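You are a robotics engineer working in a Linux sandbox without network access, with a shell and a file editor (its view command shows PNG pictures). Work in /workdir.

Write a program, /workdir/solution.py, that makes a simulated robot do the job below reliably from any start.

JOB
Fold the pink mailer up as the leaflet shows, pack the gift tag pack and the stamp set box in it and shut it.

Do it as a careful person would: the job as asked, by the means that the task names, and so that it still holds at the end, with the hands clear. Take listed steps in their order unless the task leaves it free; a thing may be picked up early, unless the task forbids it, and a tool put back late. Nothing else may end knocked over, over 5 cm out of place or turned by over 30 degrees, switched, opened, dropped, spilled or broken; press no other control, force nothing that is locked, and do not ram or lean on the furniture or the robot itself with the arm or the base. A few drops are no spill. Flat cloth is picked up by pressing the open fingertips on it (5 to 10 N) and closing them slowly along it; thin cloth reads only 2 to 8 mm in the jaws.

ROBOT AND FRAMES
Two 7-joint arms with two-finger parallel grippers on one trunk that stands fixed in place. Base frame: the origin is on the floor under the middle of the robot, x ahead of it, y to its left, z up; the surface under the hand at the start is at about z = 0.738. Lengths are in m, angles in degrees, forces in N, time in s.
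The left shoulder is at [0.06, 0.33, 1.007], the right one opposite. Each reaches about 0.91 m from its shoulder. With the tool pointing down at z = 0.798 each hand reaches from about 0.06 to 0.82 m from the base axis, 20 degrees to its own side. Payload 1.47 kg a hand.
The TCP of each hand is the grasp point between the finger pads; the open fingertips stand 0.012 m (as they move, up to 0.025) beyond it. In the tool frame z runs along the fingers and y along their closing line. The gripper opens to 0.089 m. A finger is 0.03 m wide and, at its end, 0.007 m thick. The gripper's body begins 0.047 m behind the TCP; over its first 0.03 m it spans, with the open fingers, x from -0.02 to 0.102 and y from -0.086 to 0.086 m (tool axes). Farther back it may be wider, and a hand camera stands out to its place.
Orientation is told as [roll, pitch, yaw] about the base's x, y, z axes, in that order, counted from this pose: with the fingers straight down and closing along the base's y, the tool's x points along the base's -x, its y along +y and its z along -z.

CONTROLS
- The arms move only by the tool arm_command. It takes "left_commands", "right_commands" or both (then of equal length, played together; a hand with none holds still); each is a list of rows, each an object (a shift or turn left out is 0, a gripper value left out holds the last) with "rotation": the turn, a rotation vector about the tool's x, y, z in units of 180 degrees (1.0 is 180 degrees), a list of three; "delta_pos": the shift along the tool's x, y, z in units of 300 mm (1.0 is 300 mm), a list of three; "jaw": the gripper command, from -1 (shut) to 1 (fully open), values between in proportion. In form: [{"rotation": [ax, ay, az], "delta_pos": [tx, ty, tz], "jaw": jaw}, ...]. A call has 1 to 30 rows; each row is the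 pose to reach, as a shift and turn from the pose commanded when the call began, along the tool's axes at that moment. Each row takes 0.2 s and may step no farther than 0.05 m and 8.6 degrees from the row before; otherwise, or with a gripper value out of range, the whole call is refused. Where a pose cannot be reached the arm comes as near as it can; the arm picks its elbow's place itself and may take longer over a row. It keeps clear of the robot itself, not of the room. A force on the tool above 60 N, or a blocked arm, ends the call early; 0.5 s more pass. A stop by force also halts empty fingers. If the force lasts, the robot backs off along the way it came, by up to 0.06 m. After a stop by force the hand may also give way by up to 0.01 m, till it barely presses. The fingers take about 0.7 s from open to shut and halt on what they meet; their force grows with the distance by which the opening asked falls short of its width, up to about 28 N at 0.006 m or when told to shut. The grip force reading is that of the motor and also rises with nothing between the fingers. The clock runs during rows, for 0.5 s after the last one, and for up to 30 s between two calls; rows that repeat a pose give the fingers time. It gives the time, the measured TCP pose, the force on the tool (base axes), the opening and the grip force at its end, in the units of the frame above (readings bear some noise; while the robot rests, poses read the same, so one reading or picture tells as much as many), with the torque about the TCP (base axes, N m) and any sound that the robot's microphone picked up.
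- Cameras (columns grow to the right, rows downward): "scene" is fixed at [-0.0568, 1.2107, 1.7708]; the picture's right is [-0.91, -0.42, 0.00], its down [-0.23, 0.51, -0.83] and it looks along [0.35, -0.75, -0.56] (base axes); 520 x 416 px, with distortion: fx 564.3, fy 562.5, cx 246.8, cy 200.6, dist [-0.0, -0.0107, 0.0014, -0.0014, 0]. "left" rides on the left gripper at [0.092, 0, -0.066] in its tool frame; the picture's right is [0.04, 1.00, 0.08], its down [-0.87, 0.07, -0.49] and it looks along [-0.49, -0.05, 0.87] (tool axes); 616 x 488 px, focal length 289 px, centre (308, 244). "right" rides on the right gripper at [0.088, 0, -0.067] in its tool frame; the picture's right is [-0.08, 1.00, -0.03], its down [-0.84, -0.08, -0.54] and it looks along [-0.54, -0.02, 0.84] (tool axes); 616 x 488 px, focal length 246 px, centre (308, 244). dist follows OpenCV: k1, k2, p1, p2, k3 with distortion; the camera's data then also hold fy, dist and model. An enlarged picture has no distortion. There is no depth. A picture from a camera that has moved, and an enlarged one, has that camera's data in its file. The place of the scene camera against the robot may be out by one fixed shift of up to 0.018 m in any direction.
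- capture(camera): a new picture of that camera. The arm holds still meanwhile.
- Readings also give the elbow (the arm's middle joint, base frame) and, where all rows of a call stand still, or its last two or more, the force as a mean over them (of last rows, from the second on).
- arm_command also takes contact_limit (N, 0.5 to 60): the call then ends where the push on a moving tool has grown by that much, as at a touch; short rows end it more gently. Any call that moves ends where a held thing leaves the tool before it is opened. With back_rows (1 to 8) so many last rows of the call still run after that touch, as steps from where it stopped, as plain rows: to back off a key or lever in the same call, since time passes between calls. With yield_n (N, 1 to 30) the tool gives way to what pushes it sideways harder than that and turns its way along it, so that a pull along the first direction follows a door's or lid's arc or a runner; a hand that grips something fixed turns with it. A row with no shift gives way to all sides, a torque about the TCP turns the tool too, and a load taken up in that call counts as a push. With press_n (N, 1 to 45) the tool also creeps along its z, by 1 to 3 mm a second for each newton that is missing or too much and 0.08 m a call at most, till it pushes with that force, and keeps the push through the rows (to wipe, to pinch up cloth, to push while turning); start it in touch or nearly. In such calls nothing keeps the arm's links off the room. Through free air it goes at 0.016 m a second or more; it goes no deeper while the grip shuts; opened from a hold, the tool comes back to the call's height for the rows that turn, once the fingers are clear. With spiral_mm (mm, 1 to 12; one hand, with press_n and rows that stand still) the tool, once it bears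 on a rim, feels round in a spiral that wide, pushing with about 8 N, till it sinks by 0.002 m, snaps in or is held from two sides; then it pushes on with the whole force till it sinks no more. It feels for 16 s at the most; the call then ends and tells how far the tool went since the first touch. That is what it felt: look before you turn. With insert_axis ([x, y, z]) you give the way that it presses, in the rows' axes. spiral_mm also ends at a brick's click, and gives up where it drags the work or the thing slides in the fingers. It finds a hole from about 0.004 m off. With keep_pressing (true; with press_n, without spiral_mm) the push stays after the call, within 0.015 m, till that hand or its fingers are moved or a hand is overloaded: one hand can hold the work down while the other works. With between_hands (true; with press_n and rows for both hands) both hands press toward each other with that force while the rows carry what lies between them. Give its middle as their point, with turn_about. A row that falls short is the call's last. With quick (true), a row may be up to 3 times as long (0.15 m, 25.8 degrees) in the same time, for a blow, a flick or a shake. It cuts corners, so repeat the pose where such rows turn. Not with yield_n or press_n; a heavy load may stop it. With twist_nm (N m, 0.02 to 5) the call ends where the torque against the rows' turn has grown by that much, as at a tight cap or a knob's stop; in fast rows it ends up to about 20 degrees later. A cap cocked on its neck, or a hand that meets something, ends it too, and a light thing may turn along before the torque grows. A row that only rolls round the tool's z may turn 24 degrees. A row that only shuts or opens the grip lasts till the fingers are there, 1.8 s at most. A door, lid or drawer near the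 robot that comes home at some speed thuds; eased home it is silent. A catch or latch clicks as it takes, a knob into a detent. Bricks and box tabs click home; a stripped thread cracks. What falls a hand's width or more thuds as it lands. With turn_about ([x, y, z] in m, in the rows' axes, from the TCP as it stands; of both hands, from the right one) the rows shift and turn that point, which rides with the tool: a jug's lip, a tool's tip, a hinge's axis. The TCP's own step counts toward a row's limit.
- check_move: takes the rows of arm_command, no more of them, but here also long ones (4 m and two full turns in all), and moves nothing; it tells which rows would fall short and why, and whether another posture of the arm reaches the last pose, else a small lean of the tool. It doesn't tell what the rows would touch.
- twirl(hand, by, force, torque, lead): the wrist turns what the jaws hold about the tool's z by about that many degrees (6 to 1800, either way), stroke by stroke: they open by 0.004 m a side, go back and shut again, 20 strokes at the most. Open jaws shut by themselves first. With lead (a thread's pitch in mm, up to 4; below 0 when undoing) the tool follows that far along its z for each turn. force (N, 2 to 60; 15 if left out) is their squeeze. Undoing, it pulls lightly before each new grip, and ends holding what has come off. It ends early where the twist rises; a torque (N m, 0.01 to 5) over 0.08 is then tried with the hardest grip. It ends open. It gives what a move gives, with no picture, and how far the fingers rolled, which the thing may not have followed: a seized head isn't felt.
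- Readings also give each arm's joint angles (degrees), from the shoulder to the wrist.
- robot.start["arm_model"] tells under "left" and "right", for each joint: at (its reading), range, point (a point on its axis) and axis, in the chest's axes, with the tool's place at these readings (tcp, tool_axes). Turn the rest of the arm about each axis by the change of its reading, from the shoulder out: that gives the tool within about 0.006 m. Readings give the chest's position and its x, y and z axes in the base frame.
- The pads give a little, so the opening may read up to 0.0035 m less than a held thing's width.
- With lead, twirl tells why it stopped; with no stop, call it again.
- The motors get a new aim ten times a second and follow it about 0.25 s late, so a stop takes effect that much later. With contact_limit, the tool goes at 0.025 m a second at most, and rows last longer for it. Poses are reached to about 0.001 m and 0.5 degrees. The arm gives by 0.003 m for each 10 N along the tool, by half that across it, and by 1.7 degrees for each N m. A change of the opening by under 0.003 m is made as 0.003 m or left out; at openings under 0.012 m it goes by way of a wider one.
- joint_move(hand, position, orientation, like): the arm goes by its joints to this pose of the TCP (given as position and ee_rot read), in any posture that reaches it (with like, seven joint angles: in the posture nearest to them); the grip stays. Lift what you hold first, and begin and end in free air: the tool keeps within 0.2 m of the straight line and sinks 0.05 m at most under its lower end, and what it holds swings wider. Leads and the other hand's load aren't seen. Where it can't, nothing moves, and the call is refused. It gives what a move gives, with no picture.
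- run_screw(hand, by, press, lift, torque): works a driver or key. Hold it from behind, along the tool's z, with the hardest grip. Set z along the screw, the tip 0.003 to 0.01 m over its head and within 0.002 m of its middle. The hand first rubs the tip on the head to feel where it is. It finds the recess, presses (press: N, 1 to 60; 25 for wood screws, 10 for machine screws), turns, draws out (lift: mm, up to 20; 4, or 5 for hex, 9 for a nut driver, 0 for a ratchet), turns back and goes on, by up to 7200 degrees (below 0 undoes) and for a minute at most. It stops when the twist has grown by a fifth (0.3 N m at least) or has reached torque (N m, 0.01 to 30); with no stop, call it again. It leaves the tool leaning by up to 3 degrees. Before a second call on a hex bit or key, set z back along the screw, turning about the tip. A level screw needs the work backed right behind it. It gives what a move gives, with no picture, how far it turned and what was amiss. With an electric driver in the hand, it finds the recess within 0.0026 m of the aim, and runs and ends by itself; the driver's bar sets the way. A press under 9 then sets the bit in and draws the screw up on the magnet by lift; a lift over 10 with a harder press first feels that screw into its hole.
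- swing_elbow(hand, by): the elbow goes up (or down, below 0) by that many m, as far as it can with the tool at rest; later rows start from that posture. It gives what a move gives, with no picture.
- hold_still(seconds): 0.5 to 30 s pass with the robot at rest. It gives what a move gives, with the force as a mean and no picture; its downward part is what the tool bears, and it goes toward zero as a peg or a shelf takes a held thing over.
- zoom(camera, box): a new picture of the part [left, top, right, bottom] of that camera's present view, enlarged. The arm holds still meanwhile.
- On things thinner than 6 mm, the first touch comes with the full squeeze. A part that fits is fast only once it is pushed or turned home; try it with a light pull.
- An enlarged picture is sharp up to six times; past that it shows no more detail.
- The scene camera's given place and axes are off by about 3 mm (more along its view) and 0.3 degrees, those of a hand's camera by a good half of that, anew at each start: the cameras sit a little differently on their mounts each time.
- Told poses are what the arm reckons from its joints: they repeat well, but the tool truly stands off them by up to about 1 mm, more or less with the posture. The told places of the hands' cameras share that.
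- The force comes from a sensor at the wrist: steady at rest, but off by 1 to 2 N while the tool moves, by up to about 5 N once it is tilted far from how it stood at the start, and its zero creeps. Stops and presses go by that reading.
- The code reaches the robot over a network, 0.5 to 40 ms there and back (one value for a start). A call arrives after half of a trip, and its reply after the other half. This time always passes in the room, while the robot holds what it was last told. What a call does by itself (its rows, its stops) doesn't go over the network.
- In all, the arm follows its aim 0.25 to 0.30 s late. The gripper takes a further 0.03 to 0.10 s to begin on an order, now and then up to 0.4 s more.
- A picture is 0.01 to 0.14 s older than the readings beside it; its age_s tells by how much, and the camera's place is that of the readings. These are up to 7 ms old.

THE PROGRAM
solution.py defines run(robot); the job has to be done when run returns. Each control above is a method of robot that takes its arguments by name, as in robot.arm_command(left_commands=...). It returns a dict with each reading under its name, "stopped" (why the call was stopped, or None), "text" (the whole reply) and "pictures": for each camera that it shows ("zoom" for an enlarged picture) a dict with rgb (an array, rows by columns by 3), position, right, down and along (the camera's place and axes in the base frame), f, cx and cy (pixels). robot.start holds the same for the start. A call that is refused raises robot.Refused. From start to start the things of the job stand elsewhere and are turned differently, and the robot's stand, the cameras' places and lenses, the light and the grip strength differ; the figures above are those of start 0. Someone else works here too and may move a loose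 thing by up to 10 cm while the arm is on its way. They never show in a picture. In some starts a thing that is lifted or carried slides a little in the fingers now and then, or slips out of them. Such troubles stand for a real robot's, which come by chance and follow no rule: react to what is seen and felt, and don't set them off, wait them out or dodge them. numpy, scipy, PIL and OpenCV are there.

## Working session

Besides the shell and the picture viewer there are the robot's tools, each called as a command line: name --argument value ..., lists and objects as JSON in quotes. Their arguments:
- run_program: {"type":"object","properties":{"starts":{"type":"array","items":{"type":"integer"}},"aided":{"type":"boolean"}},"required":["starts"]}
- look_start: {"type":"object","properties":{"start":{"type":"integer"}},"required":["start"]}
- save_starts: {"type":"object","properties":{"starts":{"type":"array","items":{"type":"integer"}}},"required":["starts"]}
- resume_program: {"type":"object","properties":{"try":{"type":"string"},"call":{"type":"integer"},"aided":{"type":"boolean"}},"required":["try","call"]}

Start 0 reads:
time_s: 0.0
left_position: [0.4459, 0.1245, 1.0204]
left_ee_rot: [0.0, 0.0, -0.1]
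left_wrist_force: [0.0, 0.0, 0.0]
left_moment: [0.0, 0.0, 0.0]
left_grip_width: 0.0888
left_finger_force: 0.1
left_joint angles: [44.7, -8.2, -15.6, 116.7, -2.3, 71.2, -150.1]
left_elbow: [0.0759, 0.334, 1.304]
right_position: [0.4258, -0.2453, 1.0345]
right_ee_rot: [0.0, 0.0, 0.0]
right_wrist_force: [0.0, 0.0, 0.0]
right_moment: [0.0, 0.0, 0.0]
right_grip_width: 0.0888
right_finger_force: 0.1
right_joint angles: [86.5, -42.4, -54.2, 123.6, -33.3, 85.4, -136.1]
right_elbow: [0.0921, -0.507, 1.244]
chest position: [0.0002, -0.0, 1.0071]
chest axes: [[1.0, -0.0005, 0.0], [0.0005, 1.0, 0.0], [0.0, 0.0, 1.0]]
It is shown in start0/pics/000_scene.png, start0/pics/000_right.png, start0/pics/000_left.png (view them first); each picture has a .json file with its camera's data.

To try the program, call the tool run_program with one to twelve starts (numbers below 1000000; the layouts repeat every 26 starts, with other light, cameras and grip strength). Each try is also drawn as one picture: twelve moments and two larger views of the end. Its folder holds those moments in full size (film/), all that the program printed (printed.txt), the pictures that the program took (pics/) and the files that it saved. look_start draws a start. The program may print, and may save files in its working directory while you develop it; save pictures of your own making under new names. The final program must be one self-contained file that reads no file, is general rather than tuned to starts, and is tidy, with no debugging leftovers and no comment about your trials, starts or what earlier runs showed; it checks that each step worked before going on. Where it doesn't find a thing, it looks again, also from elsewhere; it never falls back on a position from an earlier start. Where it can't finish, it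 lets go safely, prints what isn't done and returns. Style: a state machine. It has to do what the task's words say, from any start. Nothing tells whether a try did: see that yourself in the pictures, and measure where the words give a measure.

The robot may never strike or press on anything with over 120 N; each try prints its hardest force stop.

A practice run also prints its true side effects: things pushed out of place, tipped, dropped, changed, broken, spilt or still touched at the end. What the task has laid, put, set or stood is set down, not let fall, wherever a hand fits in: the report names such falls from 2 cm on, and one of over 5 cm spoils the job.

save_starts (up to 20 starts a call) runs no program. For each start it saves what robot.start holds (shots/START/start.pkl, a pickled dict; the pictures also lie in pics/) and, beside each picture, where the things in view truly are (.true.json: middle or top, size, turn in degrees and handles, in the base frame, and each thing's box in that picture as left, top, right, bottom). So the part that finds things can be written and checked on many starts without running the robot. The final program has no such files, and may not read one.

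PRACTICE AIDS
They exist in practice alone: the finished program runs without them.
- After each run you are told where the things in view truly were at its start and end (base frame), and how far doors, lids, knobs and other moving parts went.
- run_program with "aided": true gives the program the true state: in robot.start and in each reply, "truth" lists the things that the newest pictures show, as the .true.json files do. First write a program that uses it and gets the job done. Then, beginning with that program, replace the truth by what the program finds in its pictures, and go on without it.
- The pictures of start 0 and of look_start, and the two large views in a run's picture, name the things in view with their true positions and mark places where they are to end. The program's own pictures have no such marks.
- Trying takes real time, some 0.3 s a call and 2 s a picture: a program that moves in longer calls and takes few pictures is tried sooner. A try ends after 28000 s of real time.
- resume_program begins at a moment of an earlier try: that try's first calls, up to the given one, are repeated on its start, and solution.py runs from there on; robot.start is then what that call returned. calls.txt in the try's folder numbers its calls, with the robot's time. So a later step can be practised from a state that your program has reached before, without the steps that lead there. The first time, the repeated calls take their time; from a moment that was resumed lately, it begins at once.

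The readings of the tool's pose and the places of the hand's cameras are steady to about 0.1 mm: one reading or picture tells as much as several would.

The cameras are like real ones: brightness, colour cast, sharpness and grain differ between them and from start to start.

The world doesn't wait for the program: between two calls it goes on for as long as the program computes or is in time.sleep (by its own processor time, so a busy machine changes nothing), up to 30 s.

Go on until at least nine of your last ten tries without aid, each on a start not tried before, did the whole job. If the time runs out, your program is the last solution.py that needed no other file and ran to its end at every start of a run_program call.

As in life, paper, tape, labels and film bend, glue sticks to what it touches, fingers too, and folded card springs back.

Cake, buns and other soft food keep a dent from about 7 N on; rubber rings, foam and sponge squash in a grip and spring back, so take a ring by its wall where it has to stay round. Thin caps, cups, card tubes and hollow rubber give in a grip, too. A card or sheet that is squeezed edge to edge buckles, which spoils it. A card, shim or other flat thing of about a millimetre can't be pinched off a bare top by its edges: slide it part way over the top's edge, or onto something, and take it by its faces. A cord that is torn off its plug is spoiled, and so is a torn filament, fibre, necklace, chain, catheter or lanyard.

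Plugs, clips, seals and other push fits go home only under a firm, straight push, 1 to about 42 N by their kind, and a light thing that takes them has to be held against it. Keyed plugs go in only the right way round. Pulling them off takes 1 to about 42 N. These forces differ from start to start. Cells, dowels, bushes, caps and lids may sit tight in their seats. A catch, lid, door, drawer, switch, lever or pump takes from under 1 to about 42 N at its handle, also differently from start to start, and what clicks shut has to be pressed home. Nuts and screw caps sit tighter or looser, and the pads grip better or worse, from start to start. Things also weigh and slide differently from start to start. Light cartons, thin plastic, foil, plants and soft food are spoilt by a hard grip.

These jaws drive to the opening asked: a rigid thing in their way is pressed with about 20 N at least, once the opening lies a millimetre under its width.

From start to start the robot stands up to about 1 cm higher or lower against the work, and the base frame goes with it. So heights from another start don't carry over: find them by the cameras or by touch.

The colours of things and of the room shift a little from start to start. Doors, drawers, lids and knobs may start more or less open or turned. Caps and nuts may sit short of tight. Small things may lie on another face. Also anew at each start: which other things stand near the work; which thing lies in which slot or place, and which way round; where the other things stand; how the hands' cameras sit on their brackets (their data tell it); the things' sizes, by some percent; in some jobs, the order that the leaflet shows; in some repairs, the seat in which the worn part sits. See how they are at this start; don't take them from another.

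```bash
cd /workdir; ls -laR . | head -50; cat start0/pics/*.json; nproc; free -g
```

```text
.:
total 16
drwxr-xr-x  4 agent agent 4096 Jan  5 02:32 .
drwxr-xr-x 22 root  root  4096 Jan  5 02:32 ..
drwxr-xr-x  2 agent agent 4096 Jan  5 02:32 pics
drwxr-xr-x  3 agent agent 4096 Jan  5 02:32 start0

./pics:
total 8
drwxr-xr-x 2 agent agent 4096 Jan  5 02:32 .
drwxr-xr-x 4 agent agent 4096 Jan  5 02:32 ..

./start0:
total 12
drwxr-xr-x 3 agent agent 4096 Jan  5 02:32 .
drwxr-xr-x 4 agent agent 4096 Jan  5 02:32 ..
drwxr-xr-x 2 agent agent 4096 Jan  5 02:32 pics

./start0/pics:
total 1176
drwxr-xr-x 2 agent agent   4096 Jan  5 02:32 .
drwxr-xr-x 3 agent agent   4096 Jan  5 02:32 ..
-rw-r--r-- 1 agent agent    200 Jan  1  1970 000_left.json
-rw-r--r-- 1 agent agent 454144 Jan  1  1970 000_left.png
-rw-r--r-- 1 agent agent    199 Jan  1  1970 000_right.json
-rw-r--r-- 1 agent agent 364596 Jan  1  1970 000_right.png
-rw-r--r-- 1 agent agent    276 Jan  1  1970 000_scene.json
-rw-r--r-- 1 agent agent 359824 Jan  1  1970 000_scene.png
{"position": [0.3545, 0.1257, 1.0865], "right": [-0.0348, 0.9966, -0.0755], "down": [0.8707, 0.0673, 0.4871], "along": [0.4905, -0.0488, -0.8701], "f": 289.1, "cx": 308.0, "cy": 244.0, "age_s": 0.093}{"position": [0.3378, -0.2463, 1.1017], "right": [0.0789, 0.9964, 0.0306], "down": [0.8369, -0.0829, 0.5412], "along": [0.5417, -0.017, -0.8404], "f": 246.4, "cx": 308.0, "cy": 244.0, "age_s": 0.103}{"position": [-0.0568, 1.2107, 1.7708], "right": [-0.9072, -0.4207, 0.0], "down": [-0.2349, 0.5065, -0.8297], "along": [0.349, -0.7527, -0.5583], "f": 564.3, "cx": 246.8, "cy": 200.6, "fy": 562.5, "dist": [-0.0, -0.0107, 0.0014, -0.0014, 0], "model": "radial", "age_s": 0.091}2
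               total        used        free      shared  buff/cache   available
Mem:               3           0           3           0           0           3
Swap:              0           0           0
```

View /workdir/start0/pics/000_scene.png

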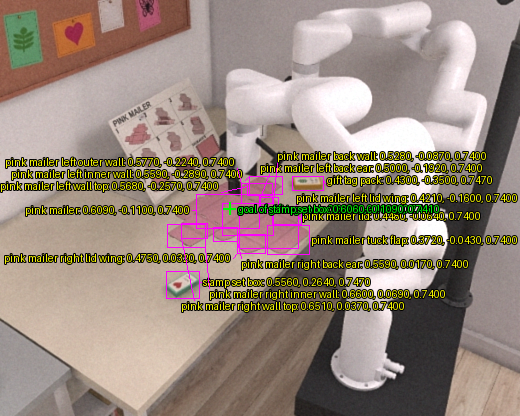

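View /workdir/start0/pics/000_right.png

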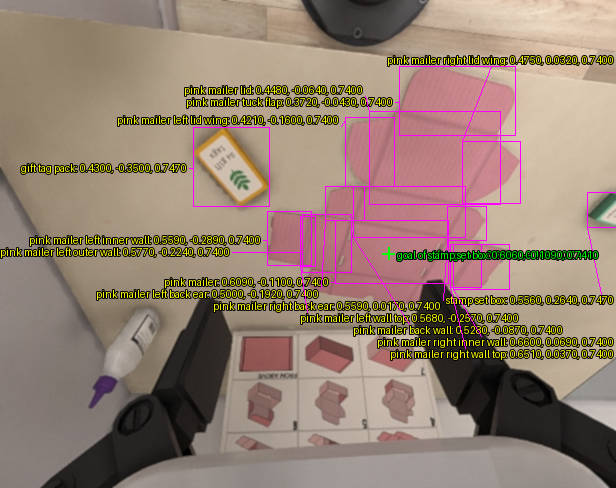

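View /workdir/start0/pics/000_left.png

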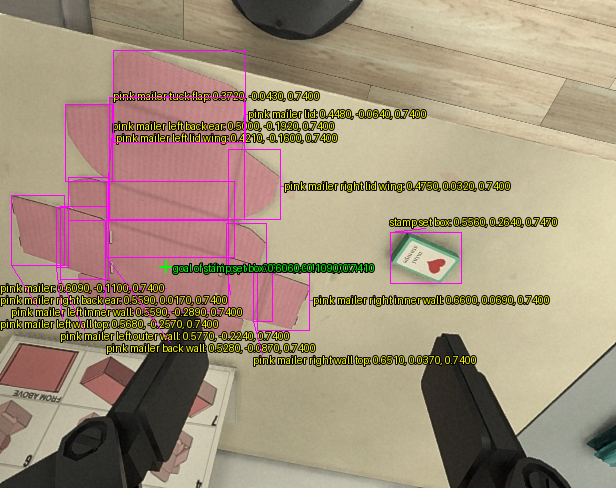

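save_starts --starts '[0,1,2,3,4,5,6,7,8,9,10,11,12]'

```text
shots/0: start.pkl, pics/000_scene.true.json, pics/000_right.true.json, pics/000_left.true.json
shots/1: start.pkl, pics/000_scene.true.json, pics/000_right.true.json, pics/000_left.true.json
shots/2: start.pkl, pics/000_scene.true.json, pics/000_right.true.json, pics/000_left.true.json
shots/3: start.pkl, pics/000_scene.true.json, pics/000_right.true.json, pics/000_left.true.json
shots/4: start.pkl, pics/000_scene.true.json, pics/000_right.true.json, pics/000_left.true.json
shots/5: start.pkl, pics/000_scene.true.json, pics/000_right.true.json, pics/000_left.true.json
shots/6: start.pkl, pics/000_scene.true.json, pics/000_right.true.json, pics/000_left.true.json
shots/7: start.pkl, pics/000_scene.true.json, pics/000_right.true.json, pics/000_left.true.json
shots/8: start.pkl, pics/000_scene.true.json, pics/000_right.true.json, pics/000_left.true.json
shots/9: start.pkl, pics/000_scene.true.json, pics/000_right.true.json, pics/000_left.true.json
shots/10: start.pkl, pics/000_scene.true.json, pics/000_right.true.json, pics/000_left.true.json
shots/11: start.pkl, pics/000_scene.true.json, pics/000_right.true.json, pics/000_left.true.json
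shots/12: start.pkl, pics/000_scene.true.json, pics/000_right.true.json, pics/000_left.true.json
```

```bash
cd /workdir; ls -R shots | head -40; cat shots/0/pics/*scene.true.json; python3 -c "
import pickle
d=pickle.load(open('shots/0/start.pkl','rb'))
for k,v in d.items():
    if k!='pictures': print(k,v)
"; python3 -V; pip list 2>/dev/null
```

```text
shots:
0
1
10
11
12
2
3
4
5
6
7
8
9

shots/0:
pics
start.pkl

shots/0/pics:
000_left.json
000_left.png
000_left.true.json
000_right.json
000_right.png
000_right.true.json
000_scene.json
000_scene.png
000_scene.true.json

shots/1:
pics
start.pkl

shots/1/pics:
000_left.json
000_left.png
000_left.true.json
000_right.json
000_right.png
{"time_s": 0.0, "things": [{"name": "pink mailer", "centre": [0.609, -0.11, 0.74], "size": [0.176, 0.108, 0.003], "yaw": 74.0, "tilt": 0, "foot_top_z": [0.738, 0.741], "box": [196, 194, 259, 228]}, {"name": "gift tag pack", "centre": [0.43, -0.35, 0.747], "size": [0.053, 0.094, 0.017], "yaw": -62.0, "tilt": 0, "foot_top_z": [0.738, 0.756], "box": [292, 176, 323, 190]}, {"name": "pink mailer inside", "top": [0.606, -0.109, 0.741], "size": [0.132, 0.081], "yaw": 74.0}, {"name": "stamp set box", "centre": [0.556, 0.264, 0.747], "size": [0.045, 0.077, 0.016], "yaw": -21.0, "tilt": 0, "foot_top_z": [0.738, 0.755], "box": [166, 271, 199, 298]}, {"name": "pink mailer right lid wing", "centre": [0.475, 0.032, 0.74], "handles": [[0.471, 0.055, 0.74]], "moves": "turns", "axis": [0.96, -0.27, 0.0], "pivot": [0.471, 0.01, 0.74], "now": 0.0, "shut_open": [90.0, 0.0], "box": [237, 234, 265, 253]}, {"name": "pink mailer left lid wing", "centre": [0.421, -0.16, 0.74], "handles": [[0.405, -0.178, 0.74]], "moves": "turns", "axis": [-0.96, 0.27, 0.0], "pivot": [0.429, -0.139, 0.74], "now": 0.0, "shut_open": [90.0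, 0.0], "box": [272, 209, 301, 224]}, {"name": "pink mailer left back ear", "centre": [0.5, -0.192, 0.74], "handles": [[0.499, -0.21, 0.74]], "moves": "turns", "axis": [-0.96, 0.27, 0.0], "pivot": [0.504, -0.168, 0.74], "now": 0.0, "shut_open": [90.0, 0.0], "box": [260, 197, 278, 210]}, {"name": "pink mailer right back ear", "centre": [0.559, 0.017, 0.74], "handles": [[0.568, 0.034, 0.74]], "moves": "turns", "axis": [0.96, -0.27, 0.0], "pivot": [0.551, -0.005, 0.74], "now": 0.0, "shut_open": [90.0, 0.0], "box": [213, 227, 237, 241]}, {"name": "pink mailer left inner wall", "centre": [0.559, -0.289, 0.74], "handles": [[0.553, -0.31, 0.74]], "moves": "turns", "axis": [-0.96, 0.27, 0.0], "pivot": [0.567, -0.26, 0.74], "now": 0.0, "shut_open": [90.0, 0.0], "box": [249, 176, 282, 194]}, {"name": "pink mailer left wall top", "centre": [0.568, -0.257, 0.74], "moves": "turns", "axis": [-0.96, 0.27, 0.0], "pivot": [0.569, -0.253, 0.74], "now": 0.0, "shut_open": [90.0, 0.0], "box": [247, 183, 272, 195]}, {"name": "pink mailer left outer wall", "centre": [0.577, -0.224, 0.74], "moves": "turns", "axis": [-0.96, 0.27, 0.0], "pivot": [0.585, -0.195, 0.74], "now": -0.0, "shut_open": [90.0, 0.0], "box": [241, 183, 272, 203]}, {"name": "pink mailer tuck flap", "centre": [0.372, -0.043, 0.74], "handles": [[0.354, -0.037, 0.74]], "moves": "turns", "axis": [0.27, 0.96, 0.0], "pivot": [0.398, -0.05, 0.74], "now": -0.0, "shut_open": [90.0, 0.0], "box": [267, 225, 309, 254]}, {"name": "pink mailer lid", "centre": [0.448, -0.064, 0.74], "moves": "turns", "axis": [0.27, 0.96, 0.0], "pivot": [0.499, -0.078, 0.74], "now": -0.0, "shut_open": [90.0, 0.0], "box": [239, 212, 298, 248]}, {"name": "pink mailer back wall", "centre": [0.528, -0.087, 0.74], "moves": "turns", "axis": [0.27, 0.96, 0.0], "pivot":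 [0.557, -0.095, 0.74], "now": -0.0, "shut_open": [90.0, 0.0], "box": [222, 203, 273, 235]}, {"name": "pink mailer right inner wall", "centre": [0.66, 0.069, 0.74], "handles": [[0.666, 0.091, 0.74]], "moves": "turns", "axis": [0.96, -0.27, 0.0], "pivot": [0.652, 0.04, 0.74], "now": 0.0, "shut_open": [90.0, 0.0], "box": [167, 224, 205, 247]}, {"name": "pink mailer right wall top", "centre": [0.651, 0.037, 0.74], "moves": "turns", "axis": [0.96, -0.27, 0.0], "pivot": [0.65, 0.034, 0.74], "now": 0.0, "shut_open": [90.0, 0.0], "box": [181, 223, 207, 238]}]}stopped None
text time_s: 0.0
left_position: [0.4459, 0.1245, 1.0204]
left_ee_rot: [0.0, 0.0, -0.1]
left_wrist_force: [0.0, 0.0, 0.0]
left_moment: [0.0, 0.0, 0.0]
left_grip_width: 0.0888
left_finger_force: 0.1
left_joint angles: [44.7, -8.2, -15.6, 116.7, -2.3, 71.2, -150.1]
left_elbow: [0.0759, 0.334, 1.304]
right_position: [0.4258, -0.2453, 1.0345]
right_ee_rot: [0.0, 0.0, 0.0]
right_wrist_force: [0.0, 0.0, 0.0]
right_moment: [0.0, 0.0, 0.0]
right_grip_width: 0.0888
right_finger_force: 0.1
right_joint angles: [86.5, -42.4, -54.2, 123.6, -33.3, 85.4, -136.1]
right_elbow: [0.0921, -0.507, 1.244]
chest position: [0.0002, -0.0, 1.0071]
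chest axes: [[1.0, -0.0005, 0.0], [0.0005, 1.0, 0.0], [0.0, 0.0, 1.0]]
time_s 0.0
left_position [0.4459, 0.1245, 1.0204]
left_ee_rot [0.0, 0.0, -0.1]
left_wrist_force [0.0, 0.0, 0.0]
left_moment [0.0, 0.0, 0.0]
left_grip_width 0.0888
left_finger_force 0.1
left_joint angles [44.7, -8.2, -15.6, 116.7, -2.3, 71.2, -150.1]
left_elbow [0.0759, 0.334, 1.304]
right_position [0.4258, -0.2453, 1.0345]
right_ee_rot [0.0, 0.0, 0.0]
right_wrist_force [0.0, 0.0, 0.0]
right_moment [0.0, 0.0, 0.0]
right_grip_width 0.0888
right_finger_force 0.1
right_joint angles [86.5, -42.4, -54.2, 123.6, -33.3, 85.4, -136.1]
right_elbow [0.0921, -0.507, 1.244]
chest position [0.0002, -0.0, 1.0071]
chest axes [[1.0, -0.0005, 0.0], [0.0005, 1.0, 0.0], [0.0, 0.0, 1.0]]
arm_model {'left': {'at': [44.66, -8.24, -15.59, 116.75, -2.34, 71.16, -150.09], 'range': [[-175.0, 175.0], [-116.0, 118.0], [-175.0, 175.0], [-3.0, 181.0], [-175.0, 175.0], [-95.0, 178.0], [-175.0, 175.0]], 'point': [[0.06, 0.33, 0.0], [0.06, 0.33, 0.0], [0.0301, 0.3595, 0.29], [0.0756, 0.3344, 0.2972], [0.3797, 0.1627, 0.2602], [0.3797, 0.1627, 0.2602], [0.4456, 0.1247, 0.1633]], 'axis': [[0.0, 0.0, -1.0], [0.7029, 0.7113, 0.0], [0.102, -0.1007, -0.9897], [0.4878, 0.8721, -0.0385], [-0.8201, 0.4729, 0.3222], [0.4996, 0.8663, 0.0001], [-0.0008, 0.0004, 1.0]], 'slides': [False, False, False, False, False, False, False], 'tcp': [0.4458, 0.1246, 0.0135], 'tool_axes': [[-1.0, 0.0011, -0.0008], [0.0011, 1.0, -0.0004], [0.0008, -0.0004, -1.0]]}, 'right': {'at': [86.52, -42.45, -54.17, 123.6, -33.26, 85.42, -136.14], 'range': [[-175.0, 175.0], [-116.0, 118.0], [-175.0, 175.0], [-3.0, 181.0], [-175.0, 175.0], [-95.0, 178.0], [-175.0, 175.0]], 'point': [[0.06, -0.33, 0.0], [0.06, -0.33, 0.0], [0.048, -0.5274, 0.2162], [0.0918, -0.5073, 0.2369], [0.3712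, -0.2978, 0.2744], [0.3712, -0.2978, 0.2744], [0.426, -0.2451, 0.1774]], 'axis': [[0.0, 0.0, 1.0], [-0.9982, 0.0608, 0.0], [-0.041, -0.6737, 0.7379], [-0.5479, 0.6328, 0.5472], [0.7187, 0.6908, -0.0793], [-0.693, 0.721, 0.0006], [0.0, 0.0008, -1.0]], 'slides': [False, False, False, False, False, False, False], 'tcp': [0.426, -0.245, 0.0276], 'tool_axes': [[-1.0, 0.0, 0.0], [0.0, 1.0, 0.0008], [0.0, 0.0008, -1.0]]}}
Python 3.13.15
```

```bash
cd /workdir; python3 -c "
import json
for s in range(13):
    th={}
    for c in ['scene','left','right']:
        for t in json.load(open(f'shots/{s}/pics/000_{c}.true.json'))['things']:
            th[t['name']]=t
    if s==0:
        for k,t in th.items(): print(t)
    print(s)
    for k in th:
        if not k.startswith('pink mailer ') : print('  ',{a:b for a,b in th[k].items() if a!='box'})
"; python3 -c "
import cv2,numpy as np
ims=[cv2.imread(f'shots/{s}/pics/000_scene.png') for s in range(12)]
ims=[cv2.resize(i,(520,416)) for i in ims]
cv2.imwrite('pics/scenes.png',np.vstack([np.hstack(ims[i*4:i*4+4]) for i in range(3)]))
print(cv2.__version__, np.__version__)
"; python3 -c "
import pkgutil
print([m.name for m in pkgutil.iter_modules() if not m.name.startswith('_')])"; which gcc g++ cc
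```

```text
{'name': 'pink mailer', 'centre': [0.609, -0.11, 0.74], 'size': [0.176, 0.108, 0.003], 'yaw': 74.0, 'tilt': 0, 'foot_top_z': [0.738, 0.741], 'box': [335, 220, 448, 283]}
{'name': 'gift tag pack', 'centre': [0.43, -0.35, 0.747], 'size': [0.053, 0.094, 0.017], 'yaw': -62.0, 'tilt': 0, 'foot_top_z': [0.738, 0.756], 'box': [193, 127, 269, 206]}
{'name': 'pink mailer inside', 'top': [0.606, -0.109, 0.741], 'size': [0.132, 0.081], 'yaw': 74.0}
{'name': 'stamp set box', 'centre': [0.556, 0.264, 0.747], 'size': [0.045, 0.077, 0.016], 'yaw': -21.0, 'tilt': 0, 'foot_top_z': [0.738, 0.755], 'box': [587, 192, 616, 227]}
{'name': 'pink mailer right lid wing', 'centre': [0.475, 0.032, 0.74], 'handles': [[0.471, 0.055, 0.74]], 'moves': 'turns', 'axis': [0.96, -0.27, 0.0], 'pivot': [0.471, 0.01, 0.74], 'now': 0.0, 'shut_open': [90.0, 0.0], 'box': [462, 141, 520, 203]}
{'name': 'pink mailer left lid wing', 'centre': [0.421, -0.16, 0.74], 'handles': [[0.405, -0.178, 0.74]], 'moves': 'turns', 'axis': [-0.96, 0.27, 0.0], 'pivot': [0.429, -0.139, 0.74], 'now': 0.0, 'shut_open': [90.0, 0.0], 'box': [345, 117, 394, 186]}
{'name': 'pink mailer left back ear', 'centre': [0.5, -0.192, 0.74], 'handles': [[0.499, -0.21, 0.74]], 'moves': 'turns', 'axis': [-0.96, 0.27, 0.0], 'pivot': [0.504, -0.168, 0.74], 'now': 0.0, 'shut_open': [90.0, 0.0], 'box': [325, 186, 364, 220]}
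{'name': 'pink mailer right back ear', 'centre': [0.559, 0.017, 0.74], 'handles': [[0.568, 0.034, 0.74]], 'moves': 'turns', 'axis': [0.96, -0.27, 0.0], 'pivot': [0.551, -0.005, 0.74], 'now': 0.0, 'shut_open': [90.0, 0.0], 'box': [447, 206, 486, 240]}
{'name': 'pink mailer left inner wall', 'centre': [0.559, -0.289, 0.74], 'handles': [[0.553, -0.31, 0.74]], 'moves': 'turns', 'axis': [-0.96, 0.27, 0.0], 'pivot': [0.567, -0.26, 0.74], 'now': 0.0, 'shut_open': [90.0, 0.0], 'box': [267, 211, 311, 265]}
{'name': 'pink mailer left wall top', 'centre': [0.568, -0.257, 0.74], 'moves': 'turns', 'axis': [-0.96, 0.27, 0.0], 'pivot': [0.569, -0.253, 0.74], 'now': 0.0, 'shut_open': [90.0, 0.0], 'box': [300, 216, 315, 266]}
{'name': 'pink mailer left outer wall', 'centre': [0.577, -0.224, 0.74], 'moves': 'turns', 'axis': [-0.96, 0.27, 0.0], 'pivot': [0.585, -0.195, 0.74], 'now': -0.0, 'shut_open': [90.0, 0.0], 'box': [302, 214, 351, 272]}
{'name': 'pink mailer tuck flap', 'centre': [0.372, -0.043, 0.74], 'handles': [[0.354, -0.037, 0.74]], 'moves': 'turns', 'axis': [0.27, 0.96, 0.0], 'pivot': [0.398, -0.05, 0.74], 'now': -0.0, 'shut_open': [90.0, 0.0], 'box': [399, 66, 515, 135]}
{'name': 'pink mailer lid', 'centre': [0.448, -0.064, 0.74], 'moves': 'turns', 'axis': [0.27, 0.96, 0.0], 'pivot': [0.499, -0.078, 0.74], 'now': -0.0, 'shut_open': [90.0, 0.0], 'box': [369, 111, 500, 204]}
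{'name': 'pink mailer back wall', 'centre': [0.528, -0.087, 0.74], 'moves': 'turns', 'axis': [0.27, 0.96, 0.0], 'pivot': [0.557, -0.095, 0.74], 'now': -0.0, 'shut_open': [90.0, 0.0], 'box': [353, 186, 465, 237]}
{'name': 'pink mailer right inner wall', 'centre': [0.66, 0.069, 0.74], 'handles': [[0.666, 0.091, 0.74]], 'moves': 'turns', 'axis': [0.96, -0.27, 0.0], 'pivot': [0.652, 0.04, 0.74], 'now': 0.0, 'shut_open': [90.0, 0.0], 'box': [453, 244, 509, 289]}
{'name': 'pink mailer right wall top', 'centre': [0.651, 0.037, 0.74], 'moves': 'turns', 'axis': [0.96, -0.27, 0.0], 'pivot': [0.65, 0.034, 0.74], 'now': 0.0, 'shut_open': [90.0, 0.0], 'box': [450, 244, 481, 287]}
0
   {'name': 'pink mailer', 'centre': [0.609, -0.11, 0.74], 'size': [0.176, 0.108, 0.003], 'yaw': 74.0, 'tilt': 0, 'foot_top_z': [0.738, 0.741]}
   {'name': 'gift tag pack', 'centre': [0.43, -0.35, 0.747], 'size': [0.053, 0.094, 0.017], 'yaw': -62.0, 'tilt': 0, 'foot_top_z': [0.738, 0.756]}
   {'name': 'stamp set box', 'centre': [0.556, 0.264, 0.747], 'size': [0.045, 0.077, 0.016], 'yaw': -21.0, 'tilt': 0, 'foot_top_z': [0.738, 0.755]}
1
   {'name': 'pink mailer', 'centre': [0.556, -0.149, 0.74], 'size': [0.176, 0.108, 0.003], 'yaw': -10.0, 'tilt': 0, 'foot_top_z': [0.739, 0.742]}
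   {'name': 'gift tag pack', 'centre': [0.514, 0.158, 0.748], 'size': [0.049, 0.087, 0.018], 'yaw': -67.0, 'tilt': 0, 'foot_top_z': [0.739, 0.757]}
   {'name': 'stamp set box', 'centre': [0.399, -0.398, 0.748], 'size': [0.043, 0.074, 0.018], 'yaw': 104.0, 'tilt': 0, 'foot_top_z': [0.739, 0.757]}
   {'name': 'glue bottle', 'centre': [0.512, -0.55, 0.826], 'size': [0.066, 0.042, 0.175], 'yaw': -128.0, 'tilt': 0, 'foot_top_z': [0.739, 0.914]}
2
   {'name': 'pink mailer', 'centre': [0.619, -0.13, 0.746], 'size': [0.176, 0.108, 0.003], 'yaw': 112.0, 'tilt': 0, 'foot_top_z': [0.744, 0.747]}
   {'name': 'gift tag pack', 'centre': [0.545, 0.209, 0.752], 'size': [0.05, 0.088, 0.016], 'yaw': 163.0, 'tilt': 0, 'foot_top_z': [0.744, 0.76]}
   {'name': 'stamp set box', 'centre': [0.476, -0.396, 0.753], 'size': [0.049, 0.086, 0.017], 'yaw': -103.0, 'tilt': 0, 'foot_top_z': [0.744, 0.762]}
3
   {'name': 'pink mailer', 'centre': [0.525, 0.125, 0.746], 'size': [0.176, 0.108, 0.003], 'yaw': -121.0, 'tilt': 0, 'foot_top_z': [0.744, 0.747]}
   {'name': 'gift tag pack', 'centre': [0.447, 0.398, 0.753], 'size': [0.053, 0.093, 0.017], 'yaw': -24.0, 'tilt': 0, 'foot_top_z': [0.744, 0.761]}
   {'name': 'stamp set box', 'centre': [0.597, -0.212, 0.753], 'size': [0.05, 0.086, 0.017], 'yaw': -97.0, 'tilt': 0, 'foot_top_z': [0.744, 0.762]}
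   {'name': 'glue bottle', 'centre': [0.441, 0.562, 0.832], 'size': [0.066, 0.042, 0.175], 'yaw': -147.0, 'tilt': 0, 'foot_top_z': [0.744, 0.919]}
4
   {'name': 'pink mailer', 'centre': [0.527, -0.131, 0.746], 'size': [0.176, 0.108, 0.003], 'yaw': -134.0, 'tilt': 0, 'foot_top_z': [0.745, 0.748]}
   {'name': 'gift tag pack', 'centre': [0.607, 0.136, 0.753], 'size': [0.054, 0.095, 0.017], 'yaw': -5.0, 'tilt': 0, 'foot_top_z': [0.745, 0.761]}
   {'name': 'stamp set box', 'centre': [0.472, -0.491, 0.753], 'size': [0.047, 0.082, 0.018], 'yaw': -173.0, 'tilt': 0, 'foot_top_z': [0.745, 0.762]}
   {'name': 'water mister', 'centre': [0.36, -0.643, 0.857], 'size': [0.099, 0.052, 0.225], 'yaw': -63.0, 'tilt': 0, 'foot_top_z': [0.745, 0.969]}
5
   {'name': 'pink mailer', 'centre': [0.579, -0.221, 0.74], 'size': [0.176, 0.108, 0.003], 'yaw': -34.0, 'tilt': 0, 'foot_top_z': [0.739, 0.742]}
   {'name': 'gift tag pack', 'centre': [0.467, 0.153, 0.747], 'size': [0.053, 0.094, 0.016], 'yaw': -99.0, 'tilt': 0, 'foot_top_z': [0.739, 0.755]}
   {'name': 'stamp set box', 'centre': [0.427, -0.426, 0.747], 'size': [0.047, 0.082, 0.016], 'yaw': 29.0, 'tilt': 0, 'foot_top_z': [0.739, 0.755]}
   {'name': 'plastic cup', 'centre': [0.331, -0.561, 0.789], 'size': [0.074, 0.072, 0.1], 'yaw': 85.0, 'tilt': 0, 'foot_top_z': [0.739, 0.839]}
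   {'name': 'pen pot', 'centre': [0.53, 0.333, 0.791], 'size': [0.08, 0.08, 0.104], 'yaw': -54.0, 'tilt': 0, 'foot_top_z': [0.739, 0.843]}
   {'name': 'glue bottle', 'centre': [0.461, -0.648, 0.826], 'size': [0.066, 0.042, 0.175], 'yaw': -65.0, 'tilt': 0, 'foot_top_z': [0.739, 0.914]}
6
   {'name': 'pink mailer', 'centre': [0.48, 0.185, 0.739], 'size': [0.176, 0.108, 0.003], 'yaw': -28.0, 'tilt': 0, 'foot_top_z': [0.738, 0.741]}
   {'name': 'gift tag pack', 'centre': [0.38, 0.506, 0.746], 'size': [0.049, 0.085, 0.016], 'yaw': 77.0, 'tilt': 0, 'foot_top_z': [0.738, 0.754]}
   {'name': 'stamp set box', 'centre': [0.528, -0.073, 0.746], 'size': [0.048, 0.084, 0.018], 'yaw': -127.0, 'tilt': 0, 'foot_top_z': [0.738, 0.755]}
7
   {'name': 'pink mailer', 'centre': [0.512, 0.016, 0.751], 'size': [0.176, 0.108, 0.003], 'yaw': -84.0, 'tilt': 0, 'foot_top_z': [0.749, 0.752]}
   {'name': 'gift tag pack', 'centre': [0.59, 0.325, 0.758], 'size': [0.05, 0.088, 0.017], 'yaw': 155.0, 'tilt': 0, 'foot_top_z': [0.749, 0.766]}
   {'name': 'stamp set box', 'centre': [0.516, -0.27, 0.757], 'size': [0.044, 0.076, 0.016], 'yaw': 103.0, 'tilt': 0, 'foot_top_z': [0.749, 0.765]}
8
   {'name': 'pink mailer', 'centre': [0.6, 0.195, 0.736], 'size': [0.176, 0.108, 0.003], 'yaw': 168.0, 'tilt': 0, 'foot_top_z': [0.735, 0.738]}
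   {'name': 'gift tag pack', 'centre': [0.516, 0.436, 0.743], 'size': [0.047, 0.083, 0.018], 'yaw': -143.0, 'tilt': 0, 'foot_top_z': [0.735, 0.752]}
   {'name': 'stamp set box', 'centre': [0.684, -0.16, 0.743], 'size': [0.048, 0.083, 0.017], 'yaw': 4.0, 'tilt': 0, 'foot_top_z': [0.735, 0.751]}
9
   {'name': 'pink mailer', 'centre': [0.491, 0.041, 0.749], 'size': [0.176, 0.108, 0.003], 'yaw': -118.0, 'tilt': 0, 'foot_top_z': [0.747, 0.75]}
   {'name': 'gift tag pack', 'centre': [0.519, 0.318, 0.756], 'size': [0.048, 0.085, 0.017], 'yaw': -125.0, 'tilt': 0, 'foot_top_z': [0.747, 0.764]}
   {'name': 'stamp set box', 'centre': [0.606, -0.276, 0.755], 'size': [0.046, 0.079, 0.016], 'yaw': -50.0, 'tilt': 0, 'foot_top_z': [0.747, 0.764]}
10
   {'name': 'pink mailer', 'centre': [0.684, 0.129, 0.742], 'size': [0.176, 0.108, 0.003], 'yaw': 67.0, 'tilt': 0, 'foot_top_z': [0.74, 0.743]}
   {'name': 'gift tag pack', 'centre': [0.649, -0.167, 0.748], 'size': [0.05, 0.089, 0.016], 'yaw': 44.0, 'tilt': 0, 'foot_top_z': [0.74, 0.756]}
   {'name': 'stamp set box', 'centre': [0.543, 0.376, 0.749], 'size': [0.044, 0.077, 0.017], 'yaw': -17.0, 'tilt': 0, 'foot_top_z': [0.74, 0.758]}
   {'name': 'glue bottle', 'centre': [0.584, -0.387, 0.828], 'size': [0.066, 0.042, 0.175], 'yaw': -172.0, 'tilt': 0, 'foot_top_z': [0.74, 0.915]}
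11
   {'name': 'pink mailer', 'centre': [0.546, -0.198, 0.738], 'size': [0.176, 0.108, 0.003], 'yaw': -44.0, 'tilt': 0, 'foot_top_z': [0.737, 0.74]}
   {'name': 'gift tag pack', 'centre': [0.494, -0.499, 0.746], 'size': [0.047, 0.082, 0.017], 'yaw': 72.0, 'tilt': 0, 'foot_top_z': [0.737, 0.754]}
   {'name': 'stamp set box', 'centre': [0.61, 0.163, 0.745], 'size': [0.046, 0.079, 0.016], 'yaw': -146.0, 'tilt': 0, 'foot_top_z': [0.737, 0.753]}
   {'name': 'plastic cup', 'centre': [0.333, -0.584, 0.787], 'size': [0.074, 0.072, 0.1], 'yaw': 140.0, 'tilt': 0, 'foot_top_z': [0.737, 0.837]}
   {'name': 'pen pot', 'centre': [0.493, -0.706, 0.789], 'size': [0.08, 0.08, 0.104], 'yaw': 128.0, 'tilt': 0, 'foot_top_z': [0.737, 0.841]}
12
   {'name': 'pink mailer', 'centre': [0.54, -0.027, 0.743], 'size': [0.176, 0.108, 0.003], 'yaw': -100.0, 'tilt': 0, 'foot_top_z': [0.742, 0.745]}
   {'name': 'gift tag pack', 'centre': [0.655, 0.308, 0.751], 'size': [0.047, 0.083, 0.018], 'yaw': -158.0, 'tilt': 0, 'foot_top_z': [0.742, 0.76]}
   {'name': 'stamp set box', 'centre': [0.516, -0.34, 0.751], 'size': [0.044, 0.076, 0.018], 'yaw': -18.0, 'tilt': 0, 'foot_top_z': [0.742, 0.76]}
4.12.0 2.3.5
['cv2', 'robot_link', 'abc', 'antigravity', 'argparse', 'ast', 'asyncio', 'base64', 'bdb', 'bisect', 'bz2', 'cProfile', 'calendar', 'cmd', 'code', 'codecs', 'codeop', 'collections', 'colorsys', 'compileall', 'concurrent', 'configparser', 'contextlib', 'contextvars', 'copy', 'copyreg', 'csv', 'ctypes', 'curses', 'dataclasses', 'datetime', 'dbm', 'decimal', 'difflib', 'dis', 'doctest', 'email', 'encodings', 'ensurepip', 'enum', 'filecmp', 'fileinput', 'fnmatch', 'fractions', 'ftplib', 'functools', 'genericpath', 'getopt', 'getpass', 'gettext', 'glob', 'graphlib', 'gzip', 'hashlib', 'heapq', 'hmac', 'html',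 'http', 'idlelib', 'imaplib', 'importlib', 'inspect', 'io', 'ipaddress', 'json', 'keyword', 'linecache', 'locale', 'logging', 'lzma', 'mailbox', 'mimetypes', 'modulefinder', 'multiprocessing', 'netrc', 'ntpath', 'nturl2path', 'numbers', 'opcode', 'operator', 'optparse', 'os', 'pathlib', 'pdb', 'pickle', 'pickletools', 'pkgutil', 'platform', 'plistlib', 'poplib', 'posixpath', 'pprint', 'profile', 'pstats', 'pty', 'py_compile', 'pyclbr', 'pydoc', 'pydoc_data', 'queue', 'quopri', 'random', 're', 'reprlib', 'rlcompleter', 'runpy', 'sched', 'secrets', 'selectors', 'shelve', 'shlex', 'shutil', 'signal', 'site', 'smtplib', 'socket', 'socketserver', 'sqlite3', 'sre_compile', 'sre_constants', 'sre_parse', 'ssl', 'stat', 'statistics', 'string', 'stringprep', 'struct', 'subprocess', 'symtable', 'sysconfig', 'tabnanny', 'tarfile', 'tempfile', 'test', 'textwrap', 'this', 'threading', 'timeit', 'tkinter', 'token', 'tokenize', 'tomllib', 'trace', 'traceback', 'tracemalloc', 'tty', 'turtle', 'turtledemo', 'types', 'typing', 'unittest', 'urllib', 'uuid', 'venv', 'warnings', 'wave', 'weakref', 'webbrowser', 'wsgiref', 'xml', 'xmlrpc', 'zipapp', 'zipfile', 'zipimport', 'zoneinfo', 'array', 'binascii', 'cmath', 'fcntl', 'grp', 'math', 'mmap', 'pyexpat', 'readline', 'resource', 'select', 'syslog', 'termios', 'unicodedata', 'xxlimited', 'xxlimited_35', 'xxsubtype', 'zlib', 'OpenGL', 'PIL', 'absl', 'etils', 'fsspec', 'glfw', 'importlib_resources', 'mujoco', 'numpy', 'scipy', 'typing_extensions', 'zipp']which: no gcc in (/usr/local/sbin:/usr/local/bin:/usr/sbin:/usr/bin:/sbin:/bin)
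which: no g++ in (/usr/local/sbin:/usr/local/bin:/usr/sbin:/usr/bin:/sbin:/bin)
which: no cc in (/usr/local/sbin:/usr/local/bin:/usr/sbin:/usr/bin:/sbin:/bin)
```

View /workdir/pics/scenes.png

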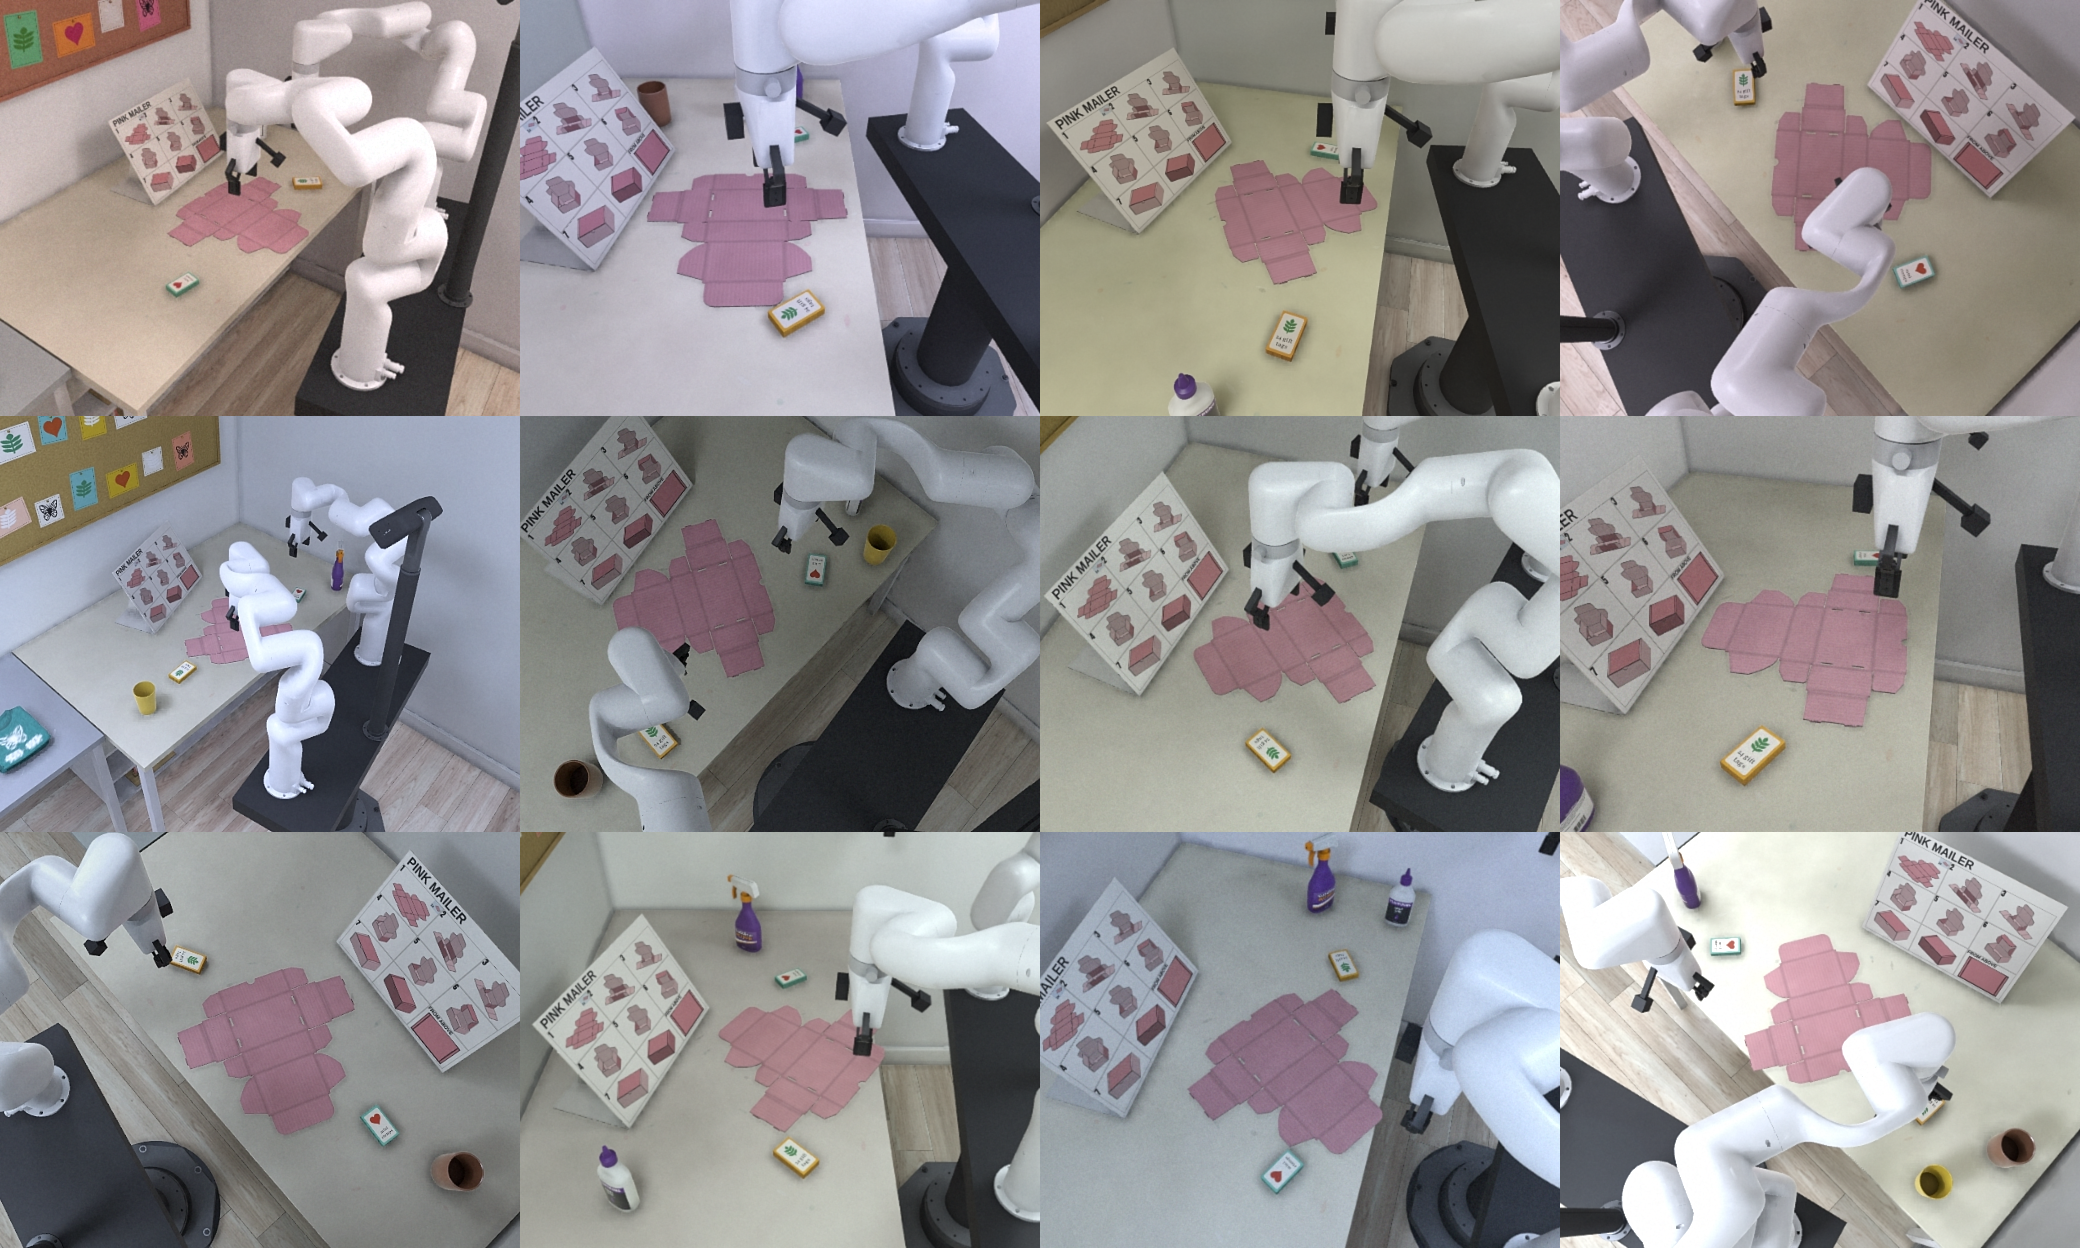

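```bash
cd /workdir; cat > solution.py <<'EOF'
import numpy as np, time
def run(robot):
    print([m for m in dir(robot) if not m.startswith('_')])
    r=robot.zoom(camera='scene',box=[0,40,215,240])
    print(r['text'])
    for b in ([0,60,130,170],[70,45,200,155],[30,130,160,240],[100,90,220,200]):
        r=robot.zoom(camera='scene',box=b)
    r=robot.zoom(camera='scene',box=[170,150,345,290])
    print({k:v for k,v in r['pictures']['zoom'].items() if k!='rgb'}, r['pictures']['zoom']['rgb'].shape)
    r=robot.zoom(camera='scene',box=[250,0,420,220])
    r=robot.arm_command(left_commands=[{'delta_pos':[0,0,-0.05]}])
    print(r['text'], r['pictures'].keys())
    r=robot.check_move(left_commands=[{'delta_pos':[0,0,-0.05]},{'delta_pos':[-2,0,-0.05]}])
    print(r)
EOF
```

```text
(no output)
```

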